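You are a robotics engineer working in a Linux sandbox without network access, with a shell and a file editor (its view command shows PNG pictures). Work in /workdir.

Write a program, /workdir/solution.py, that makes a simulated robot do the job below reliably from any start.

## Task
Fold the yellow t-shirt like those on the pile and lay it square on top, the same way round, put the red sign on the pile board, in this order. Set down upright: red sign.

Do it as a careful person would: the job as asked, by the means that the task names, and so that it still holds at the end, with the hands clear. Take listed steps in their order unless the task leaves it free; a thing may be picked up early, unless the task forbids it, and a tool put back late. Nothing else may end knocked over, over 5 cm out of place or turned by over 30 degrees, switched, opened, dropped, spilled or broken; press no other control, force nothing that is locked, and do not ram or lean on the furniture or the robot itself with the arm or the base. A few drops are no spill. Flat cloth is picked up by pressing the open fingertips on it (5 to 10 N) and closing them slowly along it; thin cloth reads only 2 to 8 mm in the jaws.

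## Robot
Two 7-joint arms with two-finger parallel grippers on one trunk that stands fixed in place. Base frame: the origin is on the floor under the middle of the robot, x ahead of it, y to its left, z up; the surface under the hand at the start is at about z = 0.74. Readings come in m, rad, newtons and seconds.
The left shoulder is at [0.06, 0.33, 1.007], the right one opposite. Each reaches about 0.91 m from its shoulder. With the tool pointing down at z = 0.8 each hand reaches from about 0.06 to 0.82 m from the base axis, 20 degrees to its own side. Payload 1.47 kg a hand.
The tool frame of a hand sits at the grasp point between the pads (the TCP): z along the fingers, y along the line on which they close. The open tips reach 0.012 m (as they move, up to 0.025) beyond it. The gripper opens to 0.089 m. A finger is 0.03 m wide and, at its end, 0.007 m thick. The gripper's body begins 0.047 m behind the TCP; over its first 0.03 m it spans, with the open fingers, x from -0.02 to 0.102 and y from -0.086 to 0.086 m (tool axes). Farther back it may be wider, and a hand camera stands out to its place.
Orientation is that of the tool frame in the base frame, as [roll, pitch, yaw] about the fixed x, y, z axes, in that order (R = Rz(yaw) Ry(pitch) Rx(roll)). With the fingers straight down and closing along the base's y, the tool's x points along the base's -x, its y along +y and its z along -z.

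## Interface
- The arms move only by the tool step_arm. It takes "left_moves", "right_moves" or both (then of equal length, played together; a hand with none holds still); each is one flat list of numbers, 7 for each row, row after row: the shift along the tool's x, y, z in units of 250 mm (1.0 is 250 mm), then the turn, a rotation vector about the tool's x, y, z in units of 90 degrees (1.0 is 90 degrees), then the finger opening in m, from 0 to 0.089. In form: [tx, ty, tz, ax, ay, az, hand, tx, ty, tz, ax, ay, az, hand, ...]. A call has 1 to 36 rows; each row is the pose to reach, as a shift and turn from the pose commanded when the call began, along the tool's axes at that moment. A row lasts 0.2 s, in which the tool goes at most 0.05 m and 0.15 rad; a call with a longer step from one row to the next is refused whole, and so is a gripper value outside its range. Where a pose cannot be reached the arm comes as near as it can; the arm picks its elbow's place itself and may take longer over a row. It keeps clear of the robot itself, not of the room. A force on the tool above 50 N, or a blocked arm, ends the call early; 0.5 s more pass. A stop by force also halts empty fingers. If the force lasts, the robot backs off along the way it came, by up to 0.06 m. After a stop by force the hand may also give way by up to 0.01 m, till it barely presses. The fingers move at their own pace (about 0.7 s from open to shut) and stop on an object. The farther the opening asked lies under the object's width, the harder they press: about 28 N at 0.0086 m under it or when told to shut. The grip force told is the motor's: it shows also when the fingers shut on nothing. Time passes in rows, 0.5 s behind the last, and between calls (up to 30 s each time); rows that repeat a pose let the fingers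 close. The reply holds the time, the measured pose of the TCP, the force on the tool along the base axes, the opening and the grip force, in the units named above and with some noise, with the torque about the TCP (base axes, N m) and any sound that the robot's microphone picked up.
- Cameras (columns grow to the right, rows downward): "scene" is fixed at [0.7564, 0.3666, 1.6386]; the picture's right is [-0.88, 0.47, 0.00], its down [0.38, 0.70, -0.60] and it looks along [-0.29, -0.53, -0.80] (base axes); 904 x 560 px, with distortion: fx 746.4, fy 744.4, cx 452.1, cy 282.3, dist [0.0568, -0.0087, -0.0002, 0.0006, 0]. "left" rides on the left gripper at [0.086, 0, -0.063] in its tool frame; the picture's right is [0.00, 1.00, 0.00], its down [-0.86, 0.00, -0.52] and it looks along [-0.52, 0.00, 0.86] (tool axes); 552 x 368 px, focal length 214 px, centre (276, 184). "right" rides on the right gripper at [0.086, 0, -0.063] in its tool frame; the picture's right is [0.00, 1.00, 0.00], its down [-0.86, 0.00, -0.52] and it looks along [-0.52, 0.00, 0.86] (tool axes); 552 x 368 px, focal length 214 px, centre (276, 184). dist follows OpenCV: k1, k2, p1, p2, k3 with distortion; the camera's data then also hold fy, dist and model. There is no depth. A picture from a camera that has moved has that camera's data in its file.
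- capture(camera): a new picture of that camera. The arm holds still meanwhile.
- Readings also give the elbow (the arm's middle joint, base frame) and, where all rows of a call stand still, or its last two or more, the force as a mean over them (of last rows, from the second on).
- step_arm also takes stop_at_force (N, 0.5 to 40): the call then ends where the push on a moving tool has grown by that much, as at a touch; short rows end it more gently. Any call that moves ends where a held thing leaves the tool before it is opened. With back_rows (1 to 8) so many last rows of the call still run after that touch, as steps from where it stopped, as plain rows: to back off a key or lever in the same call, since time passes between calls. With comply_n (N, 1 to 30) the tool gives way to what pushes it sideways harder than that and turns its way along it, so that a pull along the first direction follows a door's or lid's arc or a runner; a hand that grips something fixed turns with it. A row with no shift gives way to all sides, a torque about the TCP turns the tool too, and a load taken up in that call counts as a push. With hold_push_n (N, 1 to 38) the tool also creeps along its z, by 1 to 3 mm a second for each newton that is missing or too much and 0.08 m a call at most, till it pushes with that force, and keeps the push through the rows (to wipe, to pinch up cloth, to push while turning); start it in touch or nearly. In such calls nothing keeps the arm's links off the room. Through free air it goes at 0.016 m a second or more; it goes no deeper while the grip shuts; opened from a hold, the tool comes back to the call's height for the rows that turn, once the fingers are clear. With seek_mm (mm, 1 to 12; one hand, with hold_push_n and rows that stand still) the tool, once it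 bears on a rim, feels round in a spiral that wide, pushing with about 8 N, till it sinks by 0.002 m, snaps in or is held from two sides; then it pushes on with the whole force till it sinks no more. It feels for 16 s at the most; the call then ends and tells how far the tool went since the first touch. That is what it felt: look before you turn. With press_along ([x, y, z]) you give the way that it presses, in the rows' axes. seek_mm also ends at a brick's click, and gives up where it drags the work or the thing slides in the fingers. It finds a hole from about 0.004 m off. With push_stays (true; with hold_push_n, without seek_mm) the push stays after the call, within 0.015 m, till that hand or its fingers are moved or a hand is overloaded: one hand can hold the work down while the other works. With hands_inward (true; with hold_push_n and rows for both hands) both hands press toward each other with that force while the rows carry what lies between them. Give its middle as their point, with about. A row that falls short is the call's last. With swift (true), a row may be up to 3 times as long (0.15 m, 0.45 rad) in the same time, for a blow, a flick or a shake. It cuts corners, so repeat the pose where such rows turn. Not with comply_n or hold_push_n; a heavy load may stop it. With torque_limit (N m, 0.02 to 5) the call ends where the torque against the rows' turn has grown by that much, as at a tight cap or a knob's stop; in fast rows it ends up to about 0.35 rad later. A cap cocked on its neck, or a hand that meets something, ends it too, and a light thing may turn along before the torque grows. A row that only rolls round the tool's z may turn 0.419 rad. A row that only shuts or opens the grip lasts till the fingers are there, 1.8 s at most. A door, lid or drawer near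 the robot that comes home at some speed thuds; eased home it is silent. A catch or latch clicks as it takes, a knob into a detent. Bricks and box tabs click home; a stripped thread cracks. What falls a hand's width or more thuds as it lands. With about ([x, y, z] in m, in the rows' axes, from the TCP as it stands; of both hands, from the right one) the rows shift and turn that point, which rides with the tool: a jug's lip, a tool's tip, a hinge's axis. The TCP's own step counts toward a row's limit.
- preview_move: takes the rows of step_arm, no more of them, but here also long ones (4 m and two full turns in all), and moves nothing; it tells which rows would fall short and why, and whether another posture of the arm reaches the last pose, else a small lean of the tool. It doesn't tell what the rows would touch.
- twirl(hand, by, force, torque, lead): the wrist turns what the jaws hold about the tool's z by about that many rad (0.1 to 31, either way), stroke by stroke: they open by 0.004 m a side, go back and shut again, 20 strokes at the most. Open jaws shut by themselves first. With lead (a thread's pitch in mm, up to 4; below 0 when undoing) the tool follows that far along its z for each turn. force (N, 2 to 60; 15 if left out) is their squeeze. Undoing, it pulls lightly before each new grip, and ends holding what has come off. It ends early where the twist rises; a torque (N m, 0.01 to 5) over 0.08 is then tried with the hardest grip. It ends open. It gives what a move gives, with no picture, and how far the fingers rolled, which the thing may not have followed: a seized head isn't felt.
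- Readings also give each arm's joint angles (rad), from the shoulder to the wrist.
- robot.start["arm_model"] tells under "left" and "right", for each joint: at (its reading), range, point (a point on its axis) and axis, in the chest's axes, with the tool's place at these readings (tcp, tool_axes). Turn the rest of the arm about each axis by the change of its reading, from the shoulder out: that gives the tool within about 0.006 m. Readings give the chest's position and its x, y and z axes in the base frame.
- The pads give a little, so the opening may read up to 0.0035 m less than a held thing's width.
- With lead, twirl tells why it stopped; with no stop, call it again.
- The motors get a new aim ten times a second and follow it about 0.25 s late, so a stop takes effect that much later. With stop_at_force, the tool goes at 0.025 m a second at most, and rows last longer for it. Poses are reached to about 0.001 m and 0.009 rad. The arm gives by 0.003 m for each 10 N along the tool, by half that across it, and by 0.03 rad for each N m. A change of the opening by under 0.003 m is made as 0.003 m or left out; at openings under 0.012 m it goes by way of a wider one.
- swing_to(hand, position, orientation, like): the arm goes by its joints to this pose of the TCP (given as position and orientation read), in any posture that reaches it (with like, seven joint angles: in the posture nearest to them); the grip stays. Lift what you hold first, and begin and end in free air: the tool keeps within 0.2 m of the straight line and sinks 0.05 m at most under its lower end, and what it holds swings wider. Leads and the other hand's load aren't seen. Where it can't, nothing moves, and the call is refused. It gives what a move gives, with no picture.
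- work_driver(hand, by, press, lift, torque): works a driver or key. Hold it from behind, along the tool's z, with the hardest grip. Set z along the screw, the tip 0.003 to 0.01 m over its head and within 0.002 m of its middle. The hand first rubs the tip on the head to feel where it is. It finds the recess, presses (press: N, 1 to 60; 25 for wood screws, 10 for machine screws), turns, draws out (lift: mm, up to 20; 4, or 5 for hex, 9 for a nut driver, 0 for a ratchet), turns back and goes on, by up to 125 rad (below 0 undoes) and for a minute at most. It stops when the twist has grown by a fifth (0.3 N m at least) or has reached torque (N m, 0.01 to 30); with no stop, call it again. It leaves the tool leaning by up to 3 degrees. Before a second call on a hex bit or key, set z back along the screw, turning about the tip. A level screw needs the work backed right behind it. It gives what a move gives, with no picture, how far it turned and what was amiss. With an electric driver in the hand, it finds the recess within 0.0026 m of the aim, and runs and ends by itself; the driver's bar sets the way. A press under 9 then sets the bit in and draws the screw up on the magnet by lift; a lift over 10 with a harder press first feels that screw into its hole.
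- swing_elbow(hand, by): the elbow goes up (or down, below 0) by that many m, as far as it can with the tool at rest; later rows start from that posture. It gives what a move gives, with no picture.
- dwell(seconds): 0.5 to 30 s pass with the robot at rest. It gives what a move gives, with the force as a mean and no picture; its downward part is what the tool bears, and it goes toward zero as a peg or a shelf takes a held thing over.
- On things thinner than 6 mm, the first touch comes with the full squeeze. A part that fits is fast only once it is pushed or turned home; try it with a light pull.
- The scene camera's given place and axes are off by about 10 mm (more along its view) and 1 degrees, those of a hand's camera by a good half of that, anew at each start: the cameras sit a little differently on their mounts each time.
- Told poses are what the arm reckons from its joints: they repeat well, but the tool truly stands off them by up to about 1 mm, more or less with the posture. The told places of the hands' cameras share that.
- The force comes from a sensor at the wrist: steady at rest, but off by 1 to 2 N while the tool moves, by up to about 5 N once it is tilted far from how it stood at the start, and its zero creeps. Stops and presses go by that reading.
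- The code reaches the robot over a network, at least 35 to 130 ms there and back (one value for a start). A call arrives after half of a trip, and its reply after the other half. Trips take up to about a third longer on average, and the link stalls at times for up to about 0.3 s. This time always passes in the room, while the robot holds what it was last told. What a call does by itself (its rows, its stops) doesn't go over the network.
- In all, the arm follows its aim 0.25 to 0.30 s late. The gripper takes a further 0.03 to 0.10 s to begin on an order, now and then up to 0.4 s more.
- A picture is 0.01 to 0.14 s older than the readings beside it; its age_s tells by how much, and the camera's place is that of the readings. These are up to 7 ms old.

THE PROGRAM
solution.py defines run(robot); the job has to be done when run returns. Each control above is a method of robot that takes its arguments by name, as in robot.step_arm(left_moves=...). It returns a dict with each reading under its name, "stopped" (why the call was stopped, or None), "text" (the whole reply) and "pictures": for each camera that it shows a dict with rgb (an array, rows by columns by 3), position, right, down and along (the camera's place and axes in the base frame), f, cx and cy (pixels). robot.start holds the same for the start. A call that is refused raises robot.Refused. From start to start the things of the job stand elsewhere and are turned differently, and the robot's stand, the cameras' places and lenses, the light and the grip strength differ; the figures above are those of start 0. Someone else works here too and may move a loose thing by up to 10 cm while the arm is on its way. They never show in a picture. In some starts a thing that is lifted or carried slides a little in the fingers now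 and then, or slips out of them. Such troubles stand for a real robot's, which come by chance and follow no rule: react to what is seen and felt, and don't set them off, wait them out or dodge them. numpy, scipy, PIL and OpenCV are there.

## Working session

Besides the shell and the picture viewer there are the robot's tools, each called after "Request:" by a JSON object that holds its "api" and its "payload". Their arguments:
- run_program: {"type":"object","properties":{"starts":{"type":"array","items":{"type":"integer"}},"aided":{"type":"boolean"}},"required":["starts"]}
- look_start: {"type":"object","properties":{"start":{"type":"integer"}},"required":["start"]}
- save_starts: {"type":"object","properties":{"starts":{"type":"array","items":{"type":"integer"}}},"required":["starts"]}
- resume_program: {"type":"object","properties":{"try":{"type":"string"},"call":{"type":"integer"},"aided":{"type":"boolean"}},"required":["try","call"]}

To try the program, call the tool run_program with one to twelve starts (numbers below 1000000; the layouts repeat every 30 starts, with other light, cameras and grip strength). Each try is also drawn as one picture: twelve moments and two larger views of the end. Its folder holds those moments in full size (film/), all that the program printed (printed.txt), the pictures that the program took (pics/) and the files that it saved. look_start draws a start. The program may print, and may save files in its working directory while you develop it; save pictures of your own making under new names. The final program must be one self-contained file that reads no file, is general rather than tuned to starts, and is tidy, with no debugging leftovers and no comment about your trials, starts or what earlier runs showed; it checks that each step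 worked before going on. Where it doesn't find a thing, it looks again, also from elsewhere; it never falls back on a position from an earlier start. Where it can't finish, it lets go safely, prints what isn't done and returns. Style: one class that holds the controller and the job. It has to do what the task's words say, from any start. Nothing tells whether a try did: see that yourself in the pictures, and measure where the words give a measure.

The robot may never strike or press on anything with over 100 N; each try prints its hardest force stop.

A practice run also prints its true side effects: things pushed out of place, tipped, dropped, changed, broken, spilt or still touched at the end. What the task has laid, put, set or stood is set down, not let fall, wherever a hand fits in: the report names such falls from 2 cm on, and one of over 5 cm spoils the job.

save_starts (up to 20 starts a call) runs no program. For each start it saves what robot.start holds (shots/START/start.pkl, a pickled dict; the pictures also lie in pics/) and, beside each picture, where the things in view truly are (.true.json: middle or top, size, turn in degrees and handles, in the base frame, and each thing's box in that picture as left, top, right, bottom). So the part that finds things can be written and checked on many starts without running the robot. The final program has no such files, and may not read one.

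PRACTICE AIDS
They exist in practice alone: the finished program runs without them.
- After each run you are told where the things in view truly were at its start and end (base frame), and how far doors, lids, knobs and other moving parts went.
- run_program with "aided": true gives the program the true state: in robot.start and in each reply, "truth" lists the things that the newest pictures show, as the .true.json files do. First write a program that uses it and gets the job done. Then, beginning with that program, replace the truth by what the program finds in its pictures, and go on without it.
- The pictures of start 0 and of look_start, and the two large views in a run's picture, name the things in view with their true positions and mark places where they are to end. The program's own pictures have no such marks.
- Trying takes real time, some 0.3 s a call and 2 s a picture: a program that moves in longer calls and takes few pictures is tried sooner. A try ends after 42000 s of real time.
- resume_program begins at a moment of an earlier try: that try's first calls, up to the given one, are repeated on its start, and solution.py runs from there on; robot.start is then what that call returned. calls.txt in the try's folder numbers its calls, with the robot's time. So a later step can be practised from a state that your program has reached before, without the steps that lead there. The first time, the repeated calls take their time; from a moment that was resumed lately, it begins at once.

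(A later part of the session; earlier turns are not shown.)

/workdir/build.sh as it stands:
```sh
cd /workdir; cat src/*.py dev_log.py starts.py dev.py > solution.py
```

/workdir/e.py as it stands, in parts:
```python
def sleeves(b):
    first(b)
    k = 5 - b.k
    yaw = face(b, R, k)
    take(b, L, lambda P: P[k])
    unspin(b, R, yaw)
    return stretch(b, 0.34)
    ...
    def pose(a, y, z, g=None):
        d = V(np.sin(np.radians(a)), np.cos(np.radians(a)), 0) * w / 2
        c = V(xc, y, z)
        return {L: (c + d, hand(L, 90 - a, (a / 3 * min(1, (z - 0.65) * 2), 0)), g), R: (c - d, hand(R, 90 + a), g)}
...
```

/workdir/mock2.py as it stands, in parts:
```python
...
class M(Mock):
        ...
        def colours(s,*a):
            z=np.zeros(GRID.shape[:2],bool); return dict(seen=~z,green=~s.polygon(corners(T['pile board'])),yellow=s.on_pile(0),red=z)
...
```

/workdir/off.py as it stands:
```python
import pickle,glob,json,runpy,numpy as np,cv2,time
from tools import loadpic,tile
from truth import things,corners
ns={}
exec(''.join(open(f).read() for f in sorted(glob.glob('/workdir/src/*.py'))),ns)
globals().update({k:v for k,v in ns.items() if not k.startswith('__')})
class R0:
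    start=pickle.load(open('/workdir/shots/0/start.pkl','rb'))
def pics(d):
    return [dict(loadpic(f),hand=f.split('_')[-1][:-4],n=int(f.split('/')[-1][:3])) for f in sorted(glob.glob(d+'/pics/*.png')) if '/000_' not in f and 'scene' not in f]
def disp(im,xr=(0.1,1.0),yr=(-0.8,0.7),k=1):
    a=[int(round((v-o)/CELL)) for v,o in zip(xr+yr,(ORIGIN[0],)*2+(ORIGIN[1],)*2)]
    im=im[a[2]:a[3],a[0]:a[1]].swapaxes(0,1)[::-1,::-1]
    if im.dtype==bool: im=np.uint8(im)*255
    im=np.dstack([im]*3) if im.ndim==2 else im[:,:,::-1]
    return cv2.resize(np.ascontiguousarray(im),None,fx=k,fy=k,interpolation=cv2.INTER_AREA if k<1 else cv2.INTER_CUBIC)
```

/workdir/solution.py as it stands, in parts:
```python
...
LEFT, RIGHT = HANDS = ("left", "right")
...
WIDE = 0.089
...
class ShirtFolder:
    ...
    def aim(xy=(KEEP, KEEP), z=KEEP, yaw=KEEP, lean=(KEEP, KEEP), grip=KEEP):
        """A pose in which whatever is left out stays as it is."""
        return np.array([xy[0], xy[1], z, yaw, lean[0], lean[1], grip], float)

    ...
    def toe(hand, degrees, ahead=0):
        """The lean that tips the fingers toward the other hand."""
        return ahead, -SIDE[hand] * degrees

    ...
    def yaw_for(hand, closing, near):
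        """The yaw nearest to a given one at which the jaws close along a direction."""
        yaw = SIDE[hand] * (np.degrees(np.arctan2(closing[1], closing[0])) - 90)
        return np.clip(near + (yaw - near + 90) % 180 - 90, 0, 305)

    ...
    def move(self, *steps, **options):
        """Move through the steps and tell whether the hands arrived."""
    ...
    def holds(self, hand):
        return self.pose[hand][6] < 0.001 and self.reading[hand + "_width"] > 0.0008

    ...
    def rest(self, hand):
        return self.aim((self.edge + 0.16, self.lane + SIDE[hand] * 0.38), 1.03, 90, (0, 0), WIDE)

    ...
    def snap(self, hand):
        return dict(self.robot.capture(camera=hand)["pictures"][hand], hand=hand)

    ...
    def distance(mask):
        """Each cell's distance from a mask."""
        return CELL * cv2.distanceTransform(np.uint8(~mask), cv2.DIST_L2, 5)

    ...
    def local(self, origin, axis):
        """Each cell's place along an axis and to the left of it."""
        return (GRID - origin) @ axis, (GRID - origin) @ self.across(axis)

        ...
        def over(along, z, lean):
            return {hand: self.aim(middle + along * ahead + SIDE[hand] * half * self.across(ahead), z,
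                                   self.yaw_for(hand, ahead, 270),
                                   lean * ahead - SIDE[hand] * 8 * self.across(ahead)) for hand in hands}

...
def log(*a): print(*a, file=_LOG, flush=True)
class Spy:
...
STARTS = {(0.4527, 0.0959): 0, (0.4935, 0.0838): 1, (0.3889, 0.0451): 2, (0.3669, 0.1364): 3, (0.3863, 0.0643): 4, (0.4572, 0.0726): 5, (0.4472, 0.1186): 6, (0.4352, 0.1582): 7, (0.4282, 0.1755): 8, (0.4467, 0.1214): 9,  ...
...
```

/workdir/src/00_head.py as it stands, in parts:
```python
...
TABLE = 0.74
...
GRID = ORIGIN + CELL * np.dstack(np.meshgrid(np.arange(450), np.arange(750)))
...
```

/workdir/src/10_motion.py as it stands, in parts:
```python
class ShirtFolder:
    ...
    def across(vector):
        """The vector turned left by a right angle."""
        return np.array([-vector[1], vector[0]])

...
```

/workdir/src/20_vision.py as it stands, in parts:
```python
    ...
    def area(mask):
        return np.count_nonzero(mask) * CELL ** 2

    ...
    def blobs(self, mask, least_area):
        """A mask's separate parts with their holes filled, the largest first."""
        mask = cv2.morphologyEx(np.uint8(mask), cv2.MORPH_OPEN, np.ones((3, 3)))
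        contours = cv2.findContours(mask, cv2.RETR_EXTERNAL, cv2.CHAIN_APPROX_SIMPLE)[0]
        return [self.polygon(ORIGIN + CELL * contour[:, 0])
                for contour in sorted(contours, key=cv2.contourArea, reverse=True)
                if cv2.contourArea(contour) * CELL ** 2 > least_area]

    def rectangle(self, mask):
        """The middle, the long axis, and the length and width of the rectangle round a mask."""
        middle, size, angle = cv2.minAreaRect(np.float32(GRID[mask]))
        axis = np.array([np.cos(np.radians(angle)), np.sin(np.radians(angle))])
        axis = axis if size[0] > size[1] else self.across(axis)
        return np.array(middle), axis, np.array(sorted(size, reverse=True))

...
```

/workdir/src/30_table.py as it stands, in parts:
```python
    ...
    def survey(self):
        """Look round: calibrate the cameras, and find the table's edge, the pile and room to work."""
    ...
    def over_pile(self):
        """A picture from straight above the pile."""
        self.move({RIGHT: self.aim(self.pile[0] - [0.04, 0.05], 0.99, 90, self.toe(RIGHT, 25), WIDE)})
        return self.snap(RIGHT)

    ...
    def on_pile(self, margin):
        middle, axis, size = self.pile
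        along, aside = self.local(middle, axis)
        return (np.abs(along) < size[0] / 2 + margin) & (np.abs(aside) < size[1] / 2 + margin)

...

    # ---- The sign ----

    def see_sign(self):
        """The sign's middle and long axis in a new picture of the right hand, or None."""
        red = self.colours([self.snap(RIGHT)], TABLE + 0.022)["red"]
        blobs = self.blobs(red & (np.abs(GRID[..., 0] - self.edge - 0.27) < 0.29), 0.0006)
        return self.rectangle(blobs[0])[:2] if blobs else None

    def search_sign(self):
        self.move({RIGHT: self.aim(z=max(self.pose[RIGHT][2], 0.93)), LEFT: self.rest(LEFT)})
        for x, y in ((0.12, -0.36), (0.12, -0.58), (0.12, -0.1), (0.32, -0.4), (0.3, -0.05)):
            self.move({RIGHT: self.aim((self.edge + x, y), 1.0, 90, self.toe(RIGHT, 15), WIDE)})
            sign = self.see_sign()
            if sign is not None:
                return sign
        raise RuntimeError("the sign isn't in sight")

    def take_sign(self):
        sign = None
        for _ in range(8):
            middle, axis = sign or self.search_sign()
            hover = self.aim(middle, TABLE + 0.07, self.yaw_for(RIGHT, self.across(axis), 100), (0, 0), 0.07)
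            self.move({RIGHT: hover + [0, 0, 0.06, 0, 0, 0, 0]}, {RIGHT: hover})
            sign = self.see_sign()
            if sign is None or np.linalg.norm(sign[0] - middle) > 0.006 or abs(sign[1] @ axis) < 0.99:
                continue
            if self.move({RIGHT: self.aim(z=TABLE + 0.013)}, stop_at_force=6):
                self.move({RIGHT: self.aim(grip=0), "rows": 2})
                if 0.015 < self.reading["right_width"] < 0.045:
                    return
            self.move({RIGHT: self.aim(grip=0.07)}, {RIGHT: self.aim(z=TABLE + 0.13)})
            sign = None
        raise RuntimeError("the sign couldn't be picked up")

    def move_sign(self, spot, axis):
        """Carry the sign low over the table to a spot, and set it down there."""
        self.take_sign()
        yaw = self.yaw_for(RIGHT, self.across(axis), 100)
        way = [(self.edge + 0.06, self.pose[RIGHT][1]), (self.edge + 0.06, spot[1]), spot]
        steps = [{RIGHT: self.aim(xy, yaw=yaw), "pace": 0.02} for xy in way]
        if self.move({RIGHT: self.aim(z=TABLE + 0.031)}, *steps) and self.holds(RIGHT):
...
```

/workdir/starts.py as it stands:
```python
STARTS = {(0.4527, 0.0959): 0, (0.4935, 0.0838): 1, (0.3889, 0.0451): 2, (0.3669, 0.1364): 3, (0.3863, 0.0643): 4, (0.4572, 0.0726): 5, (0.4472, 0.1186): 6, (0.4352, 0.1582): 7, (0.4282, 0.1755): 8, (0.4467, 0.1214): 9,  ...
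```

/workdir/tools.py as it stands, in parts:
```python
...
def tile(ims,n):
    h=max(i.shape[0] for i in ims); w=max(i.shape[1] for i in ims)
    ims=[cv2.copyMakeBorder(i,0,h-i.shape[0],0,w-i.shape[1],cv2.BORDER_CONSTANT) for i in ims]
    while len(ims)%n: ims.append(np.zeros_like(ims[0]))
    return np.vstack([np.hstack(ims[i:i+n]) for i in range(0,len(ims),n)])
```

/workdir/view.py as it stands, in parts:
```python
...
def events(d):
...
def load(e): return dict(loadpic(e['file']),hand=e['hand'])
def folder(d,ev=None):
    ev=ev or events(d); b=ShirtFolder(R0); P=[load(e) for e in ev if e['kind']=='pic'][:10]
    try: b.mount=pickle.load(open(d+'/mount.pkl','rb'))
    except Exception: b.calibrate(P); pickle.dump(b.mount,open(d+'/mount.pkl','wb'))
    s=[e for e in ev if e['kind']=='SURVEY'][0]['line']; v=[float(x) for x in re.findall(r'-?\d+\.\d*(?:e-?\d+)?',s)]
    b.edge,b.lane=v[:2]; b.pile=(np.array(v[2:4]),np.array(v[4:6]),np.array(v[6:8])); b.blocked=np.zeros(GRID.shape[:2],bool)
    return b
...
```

View /workdir/v/a.png

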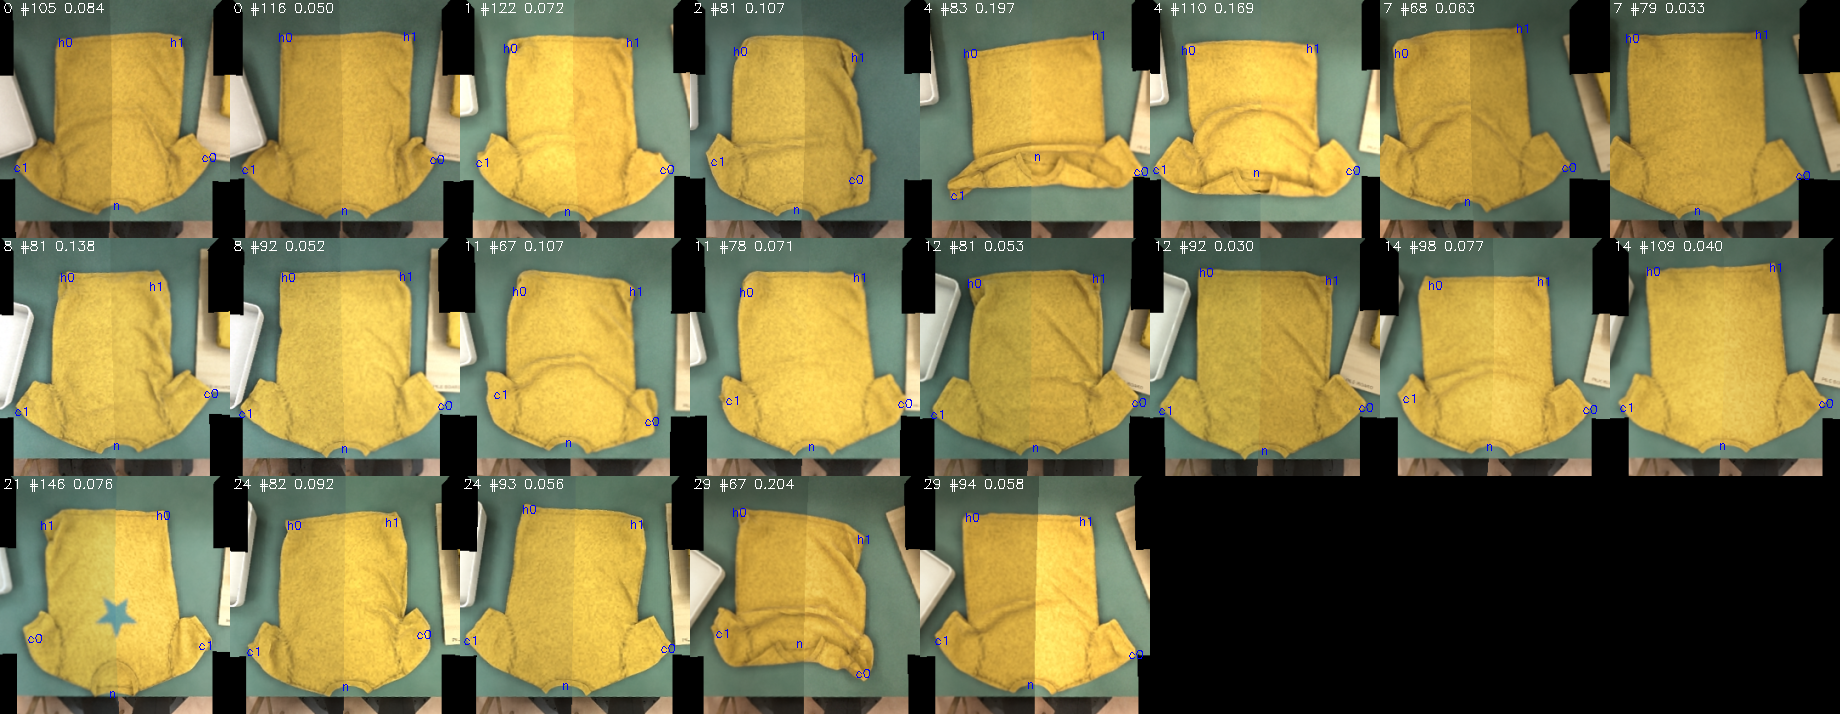

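View /workdir/v/b.png

```text
The path /workdir/v/b.png does not exist. Please provide a valid path.
```

```bash
cd /workdir && cat > a.py <<'E'
import json,cv2
from tools import tile
ims=[]
for n in range(0,30,3):
    for cam in ('right','scene'):
        d=json.load(open(f'shots/{n}/pics/000_{cam}.true.json')); d=d if isinstance(d,list) else d['things']
        for t in d:
            if t['name']=='red sign' and 'box' in t:
                l,tp,r,bt=t['box']; cx,cy=(l+r)//2,(tp+bt)//2; k=16 if cam=='right' else 26
                im=cv2.imread(f'shots/{n}/pics/000_{cam}.png')[max(cy-k,0):cy+k,max(cx-k,0):cx+k]; ims.append(cv2.resize(im,(160,160),interpolation=cv2.INTER_CUBIC))
cv2.imwrite('v/b.png',tile(ims,10))
E
python a.py; python view.py all 009 c=6 k=0.55 7:11-33 1:160-200
```

```text
(no output)
```

View /workdir/v/b.png

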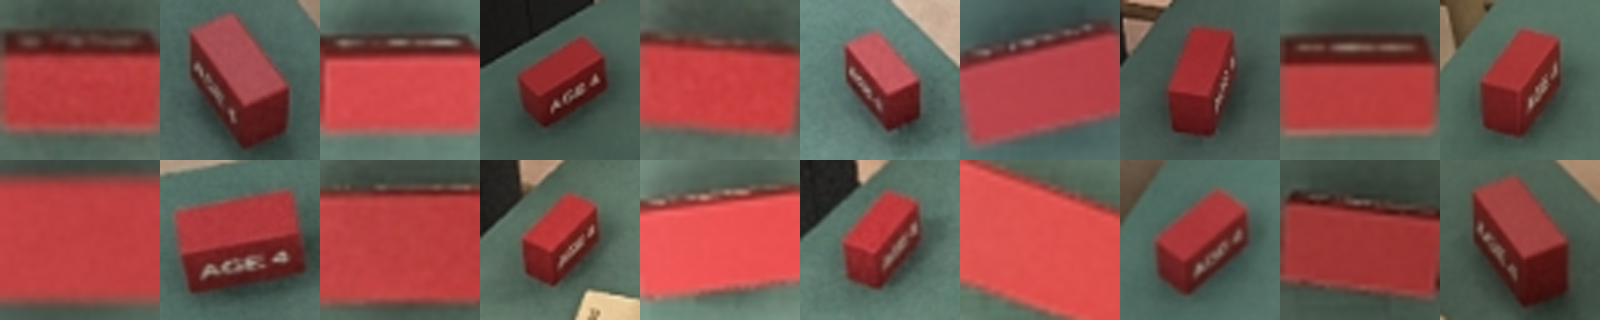

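View /workdir/v/a.png

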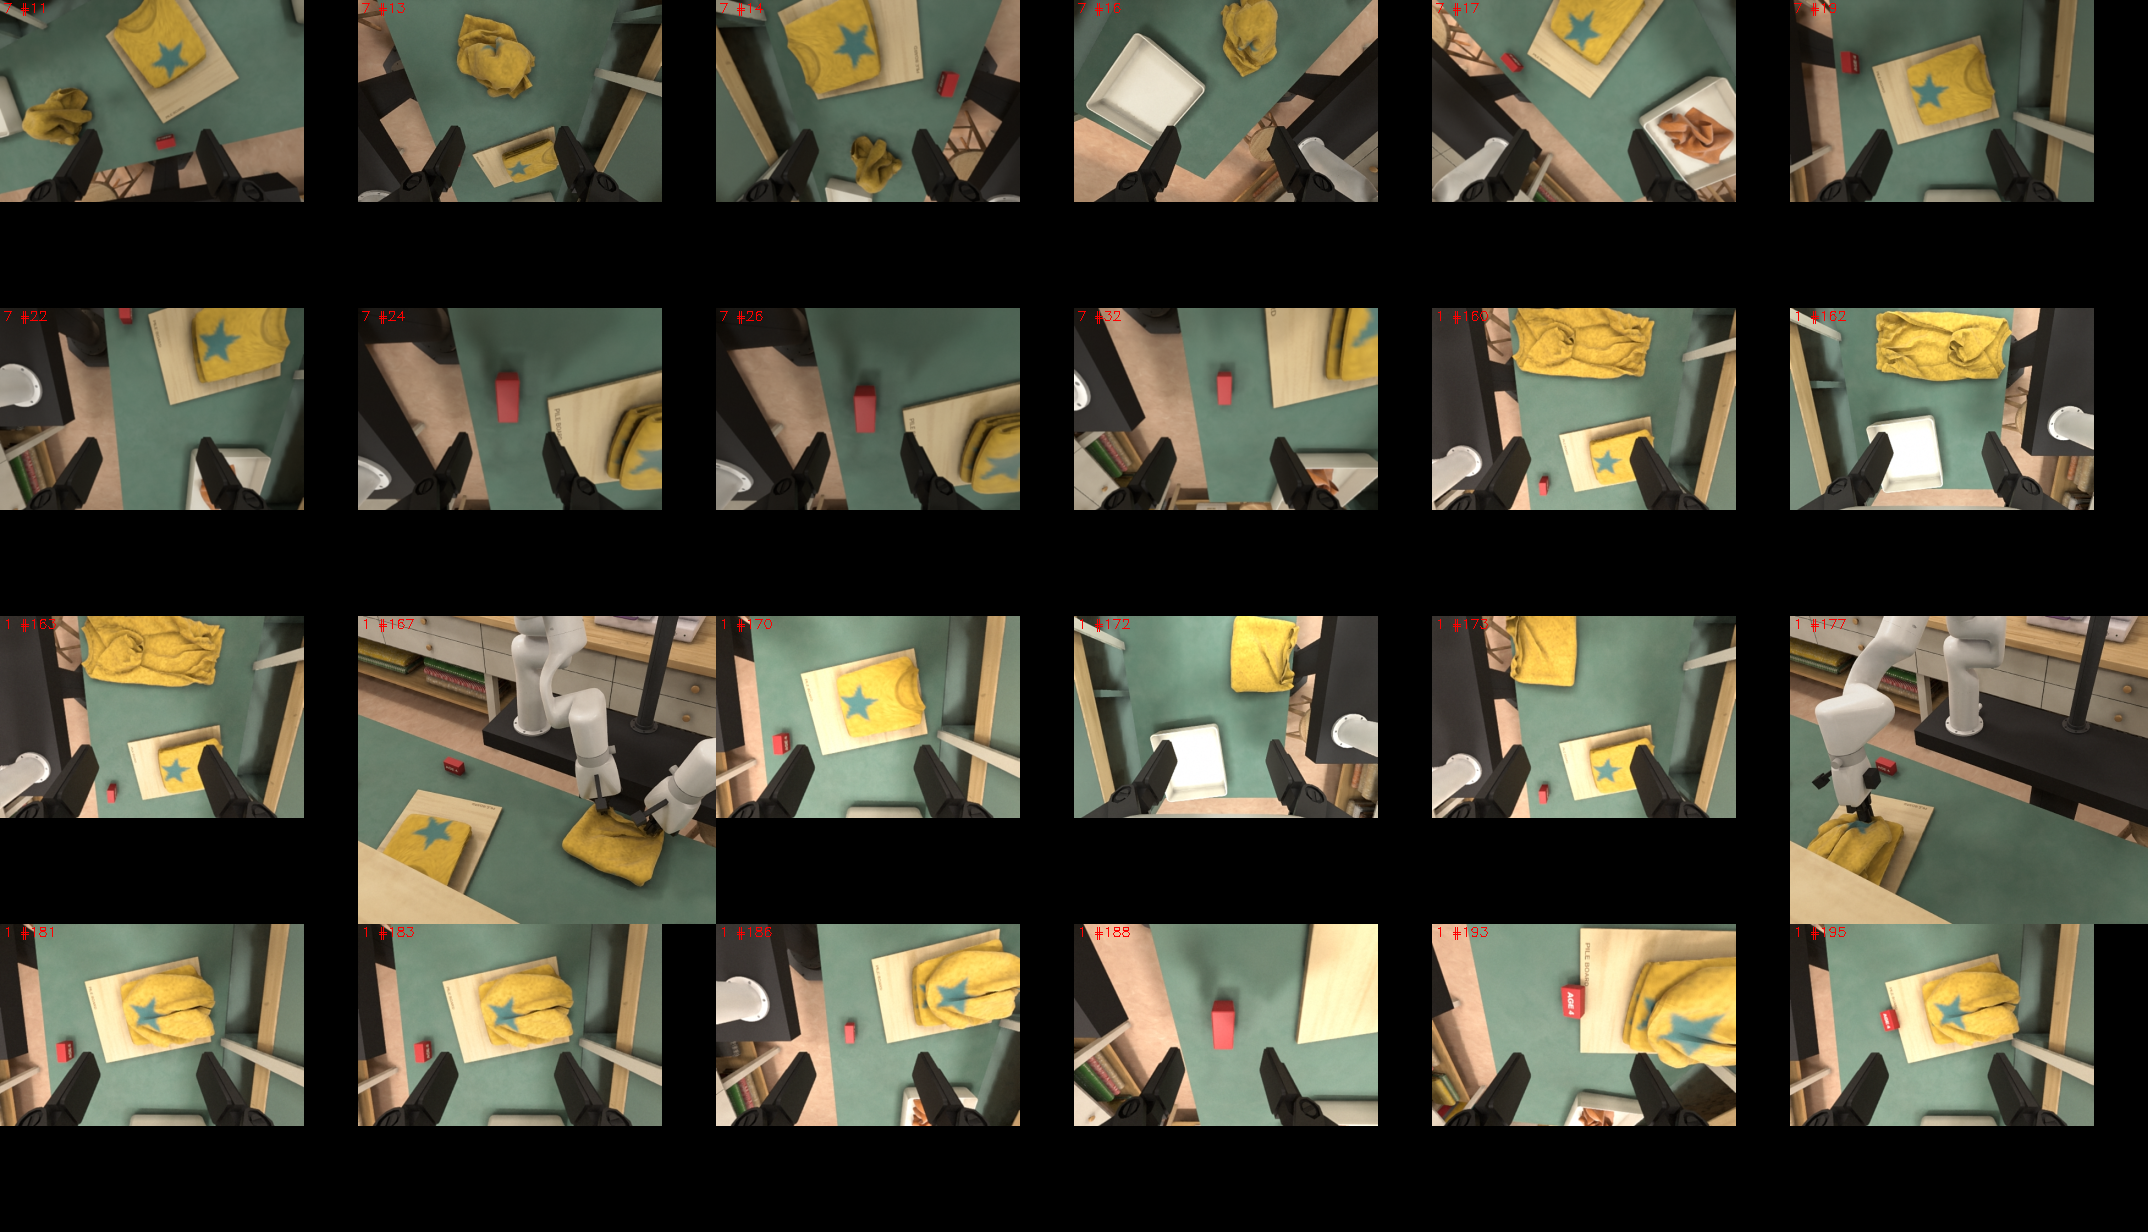

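```bash
cd /workdir && cp -r src /tmp/src_009 && cat > a.py <<'E'
from view import *
# width of the sign in hover / after-release pictures
for n in (0,1,7,12,14,29,8):
    d=f'runs/009_start{n}'; ev=events(d); b=folder(d,ev); out=[]
    for e in ev:
        if e['kind']=='pic' and e['hand']=='right' and e['n']>19:
            p=load(e)
            if p['position'][2]>1.0: continue
            v=b.colours([p],TABLE+0.022); bl=b.blobs(v['red']&(np.abs(GRID[...,0]-b.edge-0.27)<0.29),0.0006)
            if bl:
                m,ax,sz=b.rectangle(bl[0]); out.append('#%d z%.2f off%.3f %.3fx%.3f a%.4f t%d'%(e['n'],p['position'][2],abs((m-p['position'][:2])@b.across(ax)),*sz,b.area(bl[0]),(bl[0]&~v['red']).sum()))
    print(n,' | '.join(out))
E
python a.py
```

```text
0 #24 z0.90 off0.004 0.074x0.026 a0.0020 t0 | #30 z0.98 off0.001 0.066x0.024 a0.0017 t0 | #170 z0.90 off0.000 0.072x0.026 a0.0020 t0 | #176 z0.98 off0.001 0.070x0.028 a0.0019 t0
1 #24 z0.90 off0.001 0.072x0.028 a0.0021 t0 | #30 z0.98 off0.000 0.064x0.026 a0.0018 t0 | #188 z0.90 off0.000 0.072x0.026 a0.0020 t0 | #193 z0.98 off0.016 0.065x0.041 a0.0025 t91
7 #24 z0.90 off0.001 0.068x0.026 a0.0019 t0 | #26 z0.90 off0.001 0.072x0.026 a0.0020 t0 | #32 z0.98 off0.000 0.066x0.026 a0.0018 t0 | #145 z0.90 off0.001 0.072x0.026 a0.0020 t0 | #151 z0.98 off0.001 0.067x0.028 a0.0018 t0
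12 #24 z0.90 off0.001 0.072x0.026 a0.0020 t0 | #30 z0.98 off0.001 0.066x0.026 a0.0018 t0 | #173 z0.90 off0.000 0.074x0.028 a0.0020 t0 | #179 z0.98 off0.001 0.069x0.028 a0.0019 t0
14 #24 z0.90 off0.001 0.072x0.028 a0.0020 t0 | #30 z0.98 off0.000 0.066x0.026 a0.0018 t0 | #175 z0.90 off0.002 0.072x0.026 a0.0020 t0 | #181 z0.98 off0.000 0.069x0.028 a0.0019 t0
29 #24 z0.90 off0.002 0.073x0.029 a0.0020 t0 | #30 z0.98 off0.001 0.064x0.026 a0.0018 t0 | #168 z0.90 off0.002 0.072x0.028 a0.0021 t0 | #174 z0.98 off0.003 0.068x0.029 a0.0019 t0
8 #24 z0.90 off0.002 0.072x0.026 a0.0020 t0 | #30 z0.98 off0.000 0.062x0.024 a0.0016 t0 | #160 z0.90 off0.001 0.074x0.026 a0.0019 t0 | #166 z0.98 off0.002 0.066x0.026 a0.0018 t0
```

```bash
cd /workdir && python - <<'E'
import re
s=open('src/30_table.py').read()
s=s[:s.index('    # ---- The sign ----')]+'''    # ---- The sign ----

    def see_sign(self):
        """The sign's middle and long axis in a new picture of the right hand, or None.

        Seen from straight above, the third value is where its top points if it has fallen over.
        """
        red = self.colours([self.snap(RIGHT)], TABLE + 0.022)["red"]
        blobs = self.blobs(red & (np.abs(GRID[..., 0] - self.edge - 0.27) < 0.29), 0.0006)
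        if not blobs:
            return None
        middle, axis, size = self.rectangle(blobs[0])
        lettered = self.area(blobs[0] & ~red) > 0.0001
        top = self.across(axis) * np.sign(axis[1]) * (1 if lettered else -1)
        return middle, axis, top if size[1] > 0.033 else None

    def search_sign(self):
        self.move({RIGHT: self.aim(z=max(self.pose[RIGHT][2], 0.93)), LEFT: self.rest(LEFT)})
        for x, y in ((0.12, -0.36), (0.12, -0.58), (0.12, -0.1), (0.32, -0.4), (0.3, -0.05)):
            self.move({RIGHT: self.aim((self.edge + x, y), 1.0, 90, self.toe(RIGHT, 15), WIDE)})
            sign = self.see_sign()
            if sign is not None:
                return sign
        raise RuntimeError("the sign isn't in sight")

    def grip_sign(self):
        """Go down over the sign, shut the jaws, and tell whether they hold it."""
        if self.move({RIGHT: self.aim(z=TABLE + 0.014)}, stop_at_force=6):
            self.move({RIGHT: self.aim(grip=0), "rows": 2})
            if self.reading["right_width"] > 0.015:
                return True
        self.move({RIGHT: self.aim(grip=WIDE)}, {RIGHT: self.aim(z=TABLE + 0.13)})
        return False

    def set_sign_down(self, opening):
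        if self.holds(RIGHT):
            self.move({RIGHT: self.aim(z=TABLE + 0.009)}, stop_at_force=4)
        self.move({RIGHT: self.aim(grip=opening), "rows": 2}, {RIGHT: self.aim(z=TABLE + 0.1), "pace": 0.025},
                  {RIGHT: self.aim(z=TABLE + 0.15, lean=(0, 0), grip=WIDE)})

    def erect_sign(self, middle, axis, top):
        """Take the fallen sign by its ends and tip it back onto its foot."""
        yaw = self.yaw_for(RIGHT, axis, 180 if top[0] > 0 else 0)
        self.move({RIGHT: self.aim(middle, TABLE + 0.1, yaw, grip=WIDE)}, {RIGHT: self.aim(z=TABLE + 0.05)})
        if self.grip_sign():
            spot = self.edge + 0.06, min(middle[1], -0.35)
            self.move({RIGHT: self.aim(z=TABLE + 0.044)}, {RIGHT: self.aim(spot, yaw=90), "pace": 0.015},
                      {RIGHT: self.aim(z=TABLE + 0.05, lean=self.toe(RIGHT, 68))})
            self.set_sign_down(WIDE)

    def take_sign(self):
        """Grip the upright sign across its faces, wherever it is by the time the hand gets there."""
        sign = None
        for _ in range(12):
            middle, axis, _ = sign or self.search_sign()
            hover = self.aim(middle, TABLE + 0.07, self.yaw_for(RIGHT, self.across(axis), 100), (0, 0), 0.07)
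            self.move({RIGHT: hover + [0, 0, 0.06, 0, 0, 0, 0]}, {RIGHT: hover})
            sign = self.see_sign()
            if sign is None or np.linalg.norm(sign[0] - middle) > 0.006 or abs(sign[1] @ axis) < 0.99:
                continue
            if sign[2] is not None:
                self.erect_sign(*sign)
            elif self.grip_sign():
                return
            sign = None
        raise RuntimeError("the sign couldn't be picked up")

    def move_sign(self, spot, axis):
        """Carry the sign low over the table to a spot, and tell whether it stands upright there."""
        self.take_sign()
        yaw = self.yaw_for(RIGHT, self.across(axis), 100)
        way = [(self.edge + 0.06, self.pose[RIGHT][1]), (self.edge + 0.06, spot[1]), spot]
        self.move({RIGHT: self.aim(z=TABLE + 0.044)},
                  *({RIGHT: self.aim(xy, yaw=yaw), "pace": 0.015} for xy in way))
        self.set_sign_down(0.045)
        sign = self.see_sign()
        return sign is not None and np.linalg.norm(sign[0] - spot) < 0.015 and sign[2] is None

    def park_sign(self):
        """Get the sign out of the way of the sleeves."""
        free = (self.distance(self.blocked) > 0.07) & (GRID[..., 1] < self.lane - 0.44)
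        spots = GRID[free & (np.abs(GRID[..., 0] - self.edge - 0.08) < 0.025)]
        if len(spots):
            spot = spots[np.linalg.norm(spots - [self.edge + 0.07, self.lane - 0.5], axis=1).argmin()]
            any(self.move_sign(spot, np.array([0, 1])) for _ in range(4))

    def place_sign(self):
        """Stand the sign on the bare part of the board."""
        for _ in range(6):
            view = self.colours([self.over_pile()], TABLE + 0.009)
            boards = self.blobs(view["seen"] & ~view["green"] & ~view["red"] & self.on_pile(0.13), 0.04)
            if not boards:
                continue
            middle, axis, _ = self.pile
            room = np.minimum(self.distance(~boards[0]), self.distance(view["yellow"]) - 0.02)
            along, aside = self.local(middle, axis)
            room = np.where((np.abs(aside) < 0.05) & (along < 0) & ~self.on_pile(0), room, 0)
            best = (room - 0.1 * np.abs(aside)).argmax()
            if room.flat[best] > 0.015 and self.move_sign(GRID.reshape(-1, 2)[best], self.across(axis)):
                return
        raise RuntimeError("the sign doesn't stand on the board")

'''
open('src/30_table.py','w').write(s)
E
cat > dev.py <<'E'
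import traceback
class Dev(ShirtFolder):
    def see_sign(self):
        r = super().see_sign(); log("NOTE sign", r and [v if v is None else np.round(v, 3).tolist() for v in r], [(t["centre"], t["yaw"], t["tilt"]) for t in self.robot.truth or [] if t["name"] == "red sign"]); return r
def job(b, n):
    b.survey(); log("SURVEY", b.edge, b.lane, b.pile)
    b.park_sign()
    m, ax, _ = b.see_sign()
    b.move({RIGHT: b.aim(m - [0.02, 0], TABLE + 0.1, 10, (10, 0))}); b.snap(RIGHT)
    d = np.array([1.0 if n % 2 else -1.0, 0])
    b.move({RIGHT: b.aim(m - 0.04 * d, TABLE + 0.1, 90, (0, 0), 0)}, {RIGHT: b.aim(z=TABLE + 0.031)}, {RIGHT: b.aim(m + 0.02 * d), "pace": 0.03}, {RIGHT: b.aim(z=TABLE + 0.15, grip=WIDE)})
    b.see_sign()
    b.place_sign(); b.over_pile()
def run(robot):
    b = Dev(Spy(robot))
    try: job(b, STARTS[tuple(robot.start["left_position"][:2])])
    except Exception: log(traceback.format_exc())
E
sh build.sh; python -c "import ast;ast.parse(open('solution.py').read())"
```

```text
(no output)
```

Request:
{"api": "run_program", "payload": {"starts": [0,1,8,11,12,29], "aided": true}}

```text
start 0: the program ran to its end; ended at 77 s after 50 calls; force stops 0; side effects: none; picture: runs/010_start0/film.png
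truly, at the start (base frame, m): yellow t-shirt middle [0.561, 0.078, 0.774], its own corners (two of the hem, then the upper outer ends) [[0.62, 0.084, 0.742], [0.579, 0.079, 0.741], [0.524, 0.176, 0.741], [0.607, 0.002, 0.741]], the middle of its top edge [0.468, 0.085, 0.741], 20% lying open; red sign middle [0.397, -0.24, 0.758], turned -90.0 degrees; pile board top [0.637, -0.315, 0.749], turned -98.0 degrees; shirt basket middle [0.585, 0.359, 0.765], turned -71.0 degrees; pile board middle [0.637, -0.315, 0.744], turned -98.0 degrees; folded yellow t-shirt middle [0.684, -0.316, 0.78], turned -97.0 degrees; folded yellow t-shirt middle [0.677, -0.322, 0.759], turned -99.0 degrees
truly, at the end (base frame, m): yellow t-shirt middle [0.561, 0.078, 0.774], its own corners (two of the hem, then the upper outer ends) [[0.62, 0.084, 0.742], [0.579, 0.079, 0.741], [0.524, 0.176, 0.741], [0.607, 0.002, 0.741]], the middle of its top edge [0.468, 0.085, 0.741], 20% lying open; red sign middle [0.51, -0.295, 0.767], turned -97.0 degrees; pile board top [0.637, -0.315, 0.749], turned -98.0 degrees; folded yellow t-shirt middle [0.684, -0.316, 0.78], turned -97.0 degrees; folded yellow t-shirt middle [0.677, -0.322, 0.759], turned -99.0 degrees; pile board middle [0.637, -0.315, 0.744], turned -98.0 degrees; shirt basket middle [0.585, 0.359, 0.765], turned -71.0 degrees

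start 1: the program ran to its end; ended at 154 s after 84 calls; force stops 0; side effects: size sign tipped; picture: runs/010_start1/film.png
truly, at the start (base frame, m): yellow t-shirt middle [0.519, 0.082, 0.774], its own corners (two of the hem, then the upper outer ends) [[0.46, 0.076, 0.742], [0.501, 0.081, 0.741], [0.556, -0.016, 0.741], [0.473, 0.158, 0.741]], the middle of its top edge [0.612, 0.075, 0.741], 21% lying open; red sign middle [0.347, -0.24, 0.758], turned -90.0 degrees; pile board top [0.612, -0.311, 0.749], turned -78.0 degrees; folded yellow t-shirt middle [0.656, -0.296, 0.78], turned -77.0 degrees; pile board middle [0.612, -0.311, 0.744], turned -78.0 degrees; folded yellow t-shirt middle [0.652, -0.303, 0.759], turned -79.0 degrees
truly, at the end (base frame, m): yellow t-shirt middle [0.519, 0.082, 0.774], its own corners (two of the hem, then the upper outer ends) [[0.46, 0.076, 0.742], [0.501, 0.081, 0.741], [0.556, -0.016, 0.741], [0.473, 0.158, 0.741]], the middle of its top edge [0.612, 0.075, 0.741], 21% lying open; red sign middle [0.484, -0.332, 0.767], turned 104.0 degrees; pile board top [0.612, -0.311, 0.749], turned -78.0 degrees; folded yellow t-shirt middle [0.656, -0.296, 0.78], turned -77.0 degrees; folded yellow t-shirt middle [0.652, -0.303, 0.759], turned -79.0 degrees; pile board middle [0.612, -0.311, 0.744], turned -78.0 degrees; shirt basket middle [0.632, 0.443, 0.765], turned -82.0 degrees

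start 8: the program ran to its end; ended at 96 s after 60 calls; force stops 0; side effects: none; picture: runs/010_start8/film.png
truly, at the start (base frame, m): yellow t-shirt middle [0.611, 0.128, 0.774], its own corners (two of the hem, then the upper outer ends) [[0.67, 0.134, 0.742], [0.629, 0.129, 0.741], [0.574, 0.226, 0.741], [0.657, 0.052, 0.741]], the middle of its top edge [0.518, 0.135, 0.741], 20% lying open; red sign middle [0.447, -0.19, 0.758], turned -90.0 degrees; pile board top [0.709, -0.239, 0.749], turned -92.0 degrees; shirt basket middle [0.655, 0.425, 0.765], turned -105.0 degrees; pile board middle [0.709, -0.239, 0.744], turned -92.0 degrees; folded yellow t-shirt middle [0.756, -0.236, 0.78], turned -91.0 degrees; folded yellow t-shirt middle [0.75, -0.241, 0.759], turned -94.0 degrees
truly, at the end (base frame, m): yellow t-shirt middle [0.611, 0.128, 0.774], its own corners (two of the hem, then the upper outer ends) [[0.67, 0.134, 0.742], [0.629, 0.129, 0.741], [0.574, 0.226, 0.741], [0.657, 0.052, 0.741]], the middle of its top edge [0.518, 0.135, 0.741], 20% lying open; red sign middle [0.581, -0.231, 0.767], turned -91.0 degrees; pile board top [0.709, -0.239, 0.749], turned -92.0 degrees; folded yellow t-shirt middle [0.756, -0.236, 0.78], turned -91.0 degrees; folded yellow t-shirt middle [0.75, -0.241, 0.759], turned -94.0 degrees; pile board middle [0.709, -0.239, 0.744], turned -92.0 degrees; shirt basket middle [0.655, 0.425, 0.765], turned -105.0 degrees; label printer cord middle [1.066, -0.197, 0.899]

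start 11: the program ran to its end; ended at 75 s after 50 calls; force stops 0; side effects: none; picture: runs/010_start11/film.png
truly, at the start (base frame, m): yellow t-shirt middle [0.519, 0.082, 0.774], its own corners (two of the hem, then the upper outer ends) [[0.46, 0.076, 0.742], [0.501, 0.081, 0.741], [0.556, -0.016, 0.741], [0.473, 0.158, 0.741]], the middle of its top edge [0.612, 0.075, 0.741], 21% lying open; red sign middle [0.345, -0.273, 0.758], turned -72.0 degrees; pile board top [0.565, -0.294, 0.749], turned -91.0 degrees; folded yellow t-shirt middle [0.611, -0.29, 0.78], turned -90.0 degrees; pile board middle [0.565, -0.294, 0.744], turned -91.0 degrees; folded yellow t-shirt middle [0.606, -0.296, 0.759], turned -93.0 degrees; shirt basket middle [0.594, 0.453, 0.765], turned -77.0 degrees
truly, at the end (base frame, m): yellow t-shirt middle [0.519, 0.082, 0.774], its own corners (two of the hem, then the upper outer ends) [[0.46, 0.076, 0.742], [0.501, 0.081, 0.741], [0.556, -0.016, 0.741], [0.473, 0.158, 0.741]], the middle of its top edge [0.612, 0.075, 0.741], 21% lying open; red sign middle [0.434, -0.292, 0.767], turned -90.0 degrees; pile board top [0.565, -0.294, 0.749], turned -91.0 degrees; folded yellow t-shirt middle [0.611, -0.29, 0.78], turned -90.0 degrees; folded yellow t-shirt middle [0.606, -0.296, 0.759], turned -93.0 degrees; pile board middle [0.565, -0.294, 0.744], turned -91.0 degrees; shirt basket middle [0.594, 0.453, 0.765], turned -77.0 degrees

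start 12: the program ran to its end; ended at 84 s after 50 calls; force stops 0; side effects: none; picture: runs/010_start12/film.png
truly, at the start (base frame, m): yellow t-shirt middle [0.611, 0.128, 0.774], its own corners (two of the hem, then the upper outer ends) [[0.67, 0.134, 0.742], [0.629, 0.129, 0.741], [0.574, 0.226, 0.741], [0.657, 0.052, 0.741]], the middle of its top edge [0.518, 0.135, 0.741], 20% lying open; red sign middle [0.447, -0.19, 0.758], turned -90.0 degrees; pile board top [0.691, -0.243, 0.749], turned -107.0 degrees; pile board middle [0.691, -0.243, 0.744], turned -107.0 degrees; folded yellow t-shirt middle [0.736, -0.252, 0.78], turned -106.0 degrees
truly, at the end (base frame, m): yellow t-shirt middle [0.611, 0.128, 0.774], its own corners (two of the hem, then the upper outer ends) [[0.67, 0.134, 0.742], [0.629, 0.129, 0.741], [0.574, 0.226, 0.741], [0.657, 0.052, 0.741]], the middle of its top edge [0.518, 0.135, 0.741], 20% lying open; red sign middle [0.571, -0.196, 0.767], turned -107.0 degrees; pile board top [0.691, -0.243, 0.749], turned -107.0 degrees; folded yellow t-shirt middle [0.736, -0.252, 0.78], turned -106.0 degrees; folded yellow t-shirt middle [0.729, -0.256, 0.759], turned -108.0 degrees; pile board middle [0.691, -0.243, 0.744], turned -107.0 degrees; shirt basket middle [0.72, 0.427, 0.765], turned -109.0 degrees; label printer cord middle [1.066, -0.197, 0.899]

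start 29: the program ran to its end; ended at 78 s after 50 calls; force stops 0; side effects: none; picture: runs/010_start29/film.png
truly, at the start (base frame, m): yellow t-shirt middle [0.519, 0.082, 0.774], its own corners (two of the hem, then the upper outer ends) [[0.46, 0.076, 0.742], [0.501, 0.081, 0.741], [0.556, -0.016, 0.741], [0.473, 0.158, 0.741]], the middle of its top edge [0.612, 0.075, 0.741], 21% lying open; red sign middle [0.347, -0.21, 0.758], turned -76.0 degrees; pile board top [0.609, -0.308, 0.749], turned -69.0 degrees; folded yellow t-shirt middle [0.65, -0.286, 0.78], turned -67.0 degrees; pile board middle [0.609, -0.308, 0.744], turned -69.0 degrees; folded yellow t-shirt middle [0.647, -0.294, 0.759], turned -70.0 degrees
truly, at the end (base frame, m): yellow t-shirt middle [0.519, 0.082, 0.774], its own corners (two of the hem, then the upper outer ends) [[0.46, 0.076, 0.742], [0.501, 0.081, 0.741], [0.556, -0.016, 0.741], [0.473, 0.158, 0.741]], the middle of its top edge [0.612, 0.075, 0.741], 21% lying open; red sign middle [0.477, -0.325, 0.767], turned -68.0 degrees; pile board top [0.609, -0.308, 0.749], turned -69.0 degrees; folded yellow t-shirt middle [0.65, -0.286, 0.78], turned -67.0 degrees; folded yellow t-shirt middle [0.647, -0.294, 0.759], turned -70.0 degrees; pile board middle [0.609, -0.308, 0.744], turned -69.0 degrees; shirt basket middle [0.56, 0.412, 0.765], turned -124.0 degrees; label printer cord middle [0.966, -0.247, 0.899]
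```

```bash
cd /workdir; for n in 0 1 8 11 12 29; do echo == $n; grep -E "NOTE|TEXT|Error" runs/010_start$n/log.txt | grep -v "changed by" | cut -c1-200; done; python view.py all 010 c=6 k=0.55 0:30-36 1:30-84
```

```text
== 0
NOTE sign [[0.396, -0.237], [0.0, 1.0], None] [([0.397, -0.24, 0.758], -90.0, 0)]
NOTE sign [[0.399, -0.241], [-0.0, 1.0], None] [([0.397, -0.24, 0.758], -90.0, 0)]
NOTE sign [[0.413, -0.483], [0.0, 1.0], None] [([0.411, -0.483, 0.758], -90.0, 0)]
NOTE sign [[0.413, -0.483], [-0.0, 1.0], None] [([0.411, -0.483, 0.758], -90.0, 0)]
NOTE sign [[0.365, -0.481], [0.0, 1.0], None] [([0.364, -0.481, 0.758], -89.0, 0)]
NOTE sign [[0.363, -0.48], [0.0, 1.0], None] [([0.364, -0.481, 0.758], -89.0, 0)]
NOTE sign [[0.365, -0.482], [0.0, 1.0], None] [([0.364, -0.481, 0.758], -89.0, 0)]
NOTE sign [[0.511, -0.299], [0.1, 0.995], None] [([0.51, -0.295, 0.767], -97.0, 0)]
== 1
NOTE sign [[0.347, -0.238], [0.0, 1.0], None] [([0.347, -0.24, 0.758], -90.0, 0)]
NOTE sign [[0.347, -0.242], [0.0, 1.0], None] [([0.347, -0.24, 0.758], -90.0, 0)]
NOTE sign [[0.361, -0.431], [0.0, 1.0], None] [([0.36, -0.43, 0.758], -90.0, 0)]
NOTE sign [[0.359, -0.431], [0.0, 1.0], None] [([0.36, -0.43, 0.758], -90.0, 0)]
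NOTE sign [[0.409, -0.43], [0.0, 1.0], [-1.0, 0.0]] [([0.409, -0.431, 0.753], -90.0, 90)]
NOTE sign [[0.409, -0.43], [0.0, 1.0], [1.0, -0.0]] [([0.409, -0.431, 0.753], -90.0, 90)]
NOTE sign [[0.409, -0.43], [0.0, 1.0], [-1.0, 0.0]] [([0.409, -0.431, 0.753], -90.0, 90)]
NOTE sign [[0.349, -0.437], [1.0, 0.0], [0.0, -0.0]] [([0.35, -0.438, 0.758], -180.0, 180)]
NOTE sign [[0.347, -0.437], [-1.0, 0.0], None] [([0.35, -0.438, 0.758], -180.0, 180)]
      TEXT stopped in row 18 (right hand): the held thing left the tool; the commanded pose is now the measured one
NOTE sign [[0.381, -0.419], [-0.287, 0.958], [0.958, 0.287]] [([0.382, -0.422, 0.753], -73.0, 90)]
NOTE sign [[0.384, -0.421], [-0.294, 0.956], [0.956, 0.294]] [([0.382, -0.422, 0.753], -73.0, 90)]
NOTE sign [[0.382, -0.421], [-0.287, 0.958], [0.958, 0.287]] [([0.382, -0.422, 0.753], -73.0, 90)]
NOTE sign [[0.351, -0.428], [1.0, 0.0], [0.0, -0.0]] [([0.35, -0.427, 0.758], 0.0, 180)]
NOTE sign [[0.348, -0.427], [-1.0, 0.0], None] [([0.35, -0.427, 0.758], 0.0, 180)]
NOTE sign [[0.487, -0.339], [-0.263, 0.965], None] [([0.484, -0.332, 0.767], 104.0, 180)]
== 8
NOTE sign [[0.447, -0.188], [0.0, 1.0], None] [([0.447, -0.19, 0.758], -90.0, 0)]
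NOTE sign [[0.447, -0.192], [-0.0, 1.0], None] [([0.447, -0.19, 0.758], -90.0, 0)]
      TEXT stopped in row 19 (right hand): the held thing left the tool; the commanded pose is now the measured one
NOTE sign [[0.461, -0.399], [0.0, 1.0], None] [([0.461, -0.399, 0.758], -86.0, 0)]
NOTE sign [[0.461, -0.398], [0.0, 1.0], None] [([0.461, -0.399, 0.758], -86.0, 0)]
NOTE sign [[0.461, -0.4], [-0.055, 0.998], None] [([0.461, -0.399, 0.758], -86.0, 0)]
NOTE sign [[0.461, -0.417], [-0.0, 1.0], None] [([0.46, -0.417, 0.758], -90.0, 0)]
NOTE sign [[0.461, -0.417], [-0.0, 1.0], None] [([0.46, -0.417, 0.758], -90.0, 0)]
NOTE sign [[0.432, -0.417], [-0.0, 1.0], None] [([0.432, -0.417, 0.758], -90.0, 0)]
NOTE sign [[0.432, -0.416], [0.0, 1.0], None] [([0.432, -0.417, 0.758], -90.0, 0)]
NOTE sign [[0.433, -0.418], [0.0, 1.0], None] [([0.432, -0.417, 0.758], -90.0, 0)]
NOTE sign [[0.583, -0.235], [0.0, 1.0], None] [([0.581, -0.231, 0.767], -91.0, 0)]
== 11
NOTE sign [[0.342, -0.271], [-0.316, 0.949], None] [([0.345, -0.273, 0.758], -72.0, 0)]
NOTE sign [[0.346, -0.275], [-0.316, 0.949], None] [([0.345, -0.273, 0.758], -72.0, 0)]
NOTE sign [[0.341, -0.469], [0.0, 1.0], None] [([0.342, -0.468, 0.758], -90.0, 0)]
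NOTE sign [[0.341, -0.469], [0.0, 1.0], None] [([0.342, -0.468, 0.758], -90.0, 0)]
NOTE sign [[0.369, -0.471], [0.0, 1.0], None] [([0.369, -0.47, 0.758], -91.0, 0)]
NOTE sign [[0.368, -0.469], [0.0, 1.0], None] [([0.369, -0.47, 0.758], -91.0, 0)]
NOTE sign [[0.369, -0.472], [0.0, 1.0], None] [([0.369, -0.47, 0.758], -91.0, 0)]
NOTE sign [[0.435, -0.298], [0.0, 1.0], None] [([0.434, -0.292, 0.767], -90.0, 0)]
== 12
NOTE sign [[0.446, -0.187], [0.0, 1.0], None] [([0.447, -0.19, 0.758], -90.0, 0)]
NOTE sign [[0.447, -0.191], [0.0, 1.0], None] [([0.447, -0.19, 0.758], -90.0, 0)]
NOTE sign [[0.459, -0.401], [-0.0, 1.0], None] [([0.459, -0.402, 0.758], -90.0, 0)]
NOTE sign [[0.459, -0.401], [-0.0, 1.0], None] [([0.459, -0.402, 0.758], -90.0, 0)]
NOTE sign [[0.429, -0.401], [0.0, 1.0], None] [([0.429, -0.401, 0.758], -90.0, 0)]
NOTE sign [[0.429, -0.4], [-0.0, 1.0], None] [([0.429, -0.401, 0.758], -90.0, 0)]
NOTE sign [[0.429, -0.401], [0.0, 1.0], None] [([0.429, -0.401, 0.758], -90.0, 0)]
NOTE sign [[0.569, -0.199], [0.287, 0.958], None] [([0.571, -0.196, 0.767], -107.0, 0)]
== 29
NOTE sign [[0.345, -0.21], [-0.243, 0.97], None] [([0.347, -0.21, 0.758], -76.0, 0)]
NOTE sign [[0.348, -0.214], [-0.243, 0.97], None] [([0.347, -0.21, 0.758], -76.0, 0)]
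NOTE sign [[0.359, -0.444], [0.0, 1.0], None] [([0.358, -0.441, 0.758], -90.0, 0)]
NOTE sign [[0.357, -0.443], [0.0, 1.0], None] [([0.358, -0.441, 0.758], -90.0, 0)]
NOTE sign [[0.402, -0.443], [0.0, 1.0], None] [([0.4, -0.441, 0.758], -88.0, 0)]
NOTE sign [[0.399, -0.443], [0.0, 1.0], None] [([0.4, -0.441, 0.758], -88.0, 0)]
NOTE sign [[0.401, -0.444], [0.0, 1.0], None] [([0.4, -0.441, 0.758], -88.0, 0)]
NOTE sign [[0.48, -0.331], [-0.394, 0.919], None] [([0.477, -0.325, 0.767], -68.0, 0)]
```

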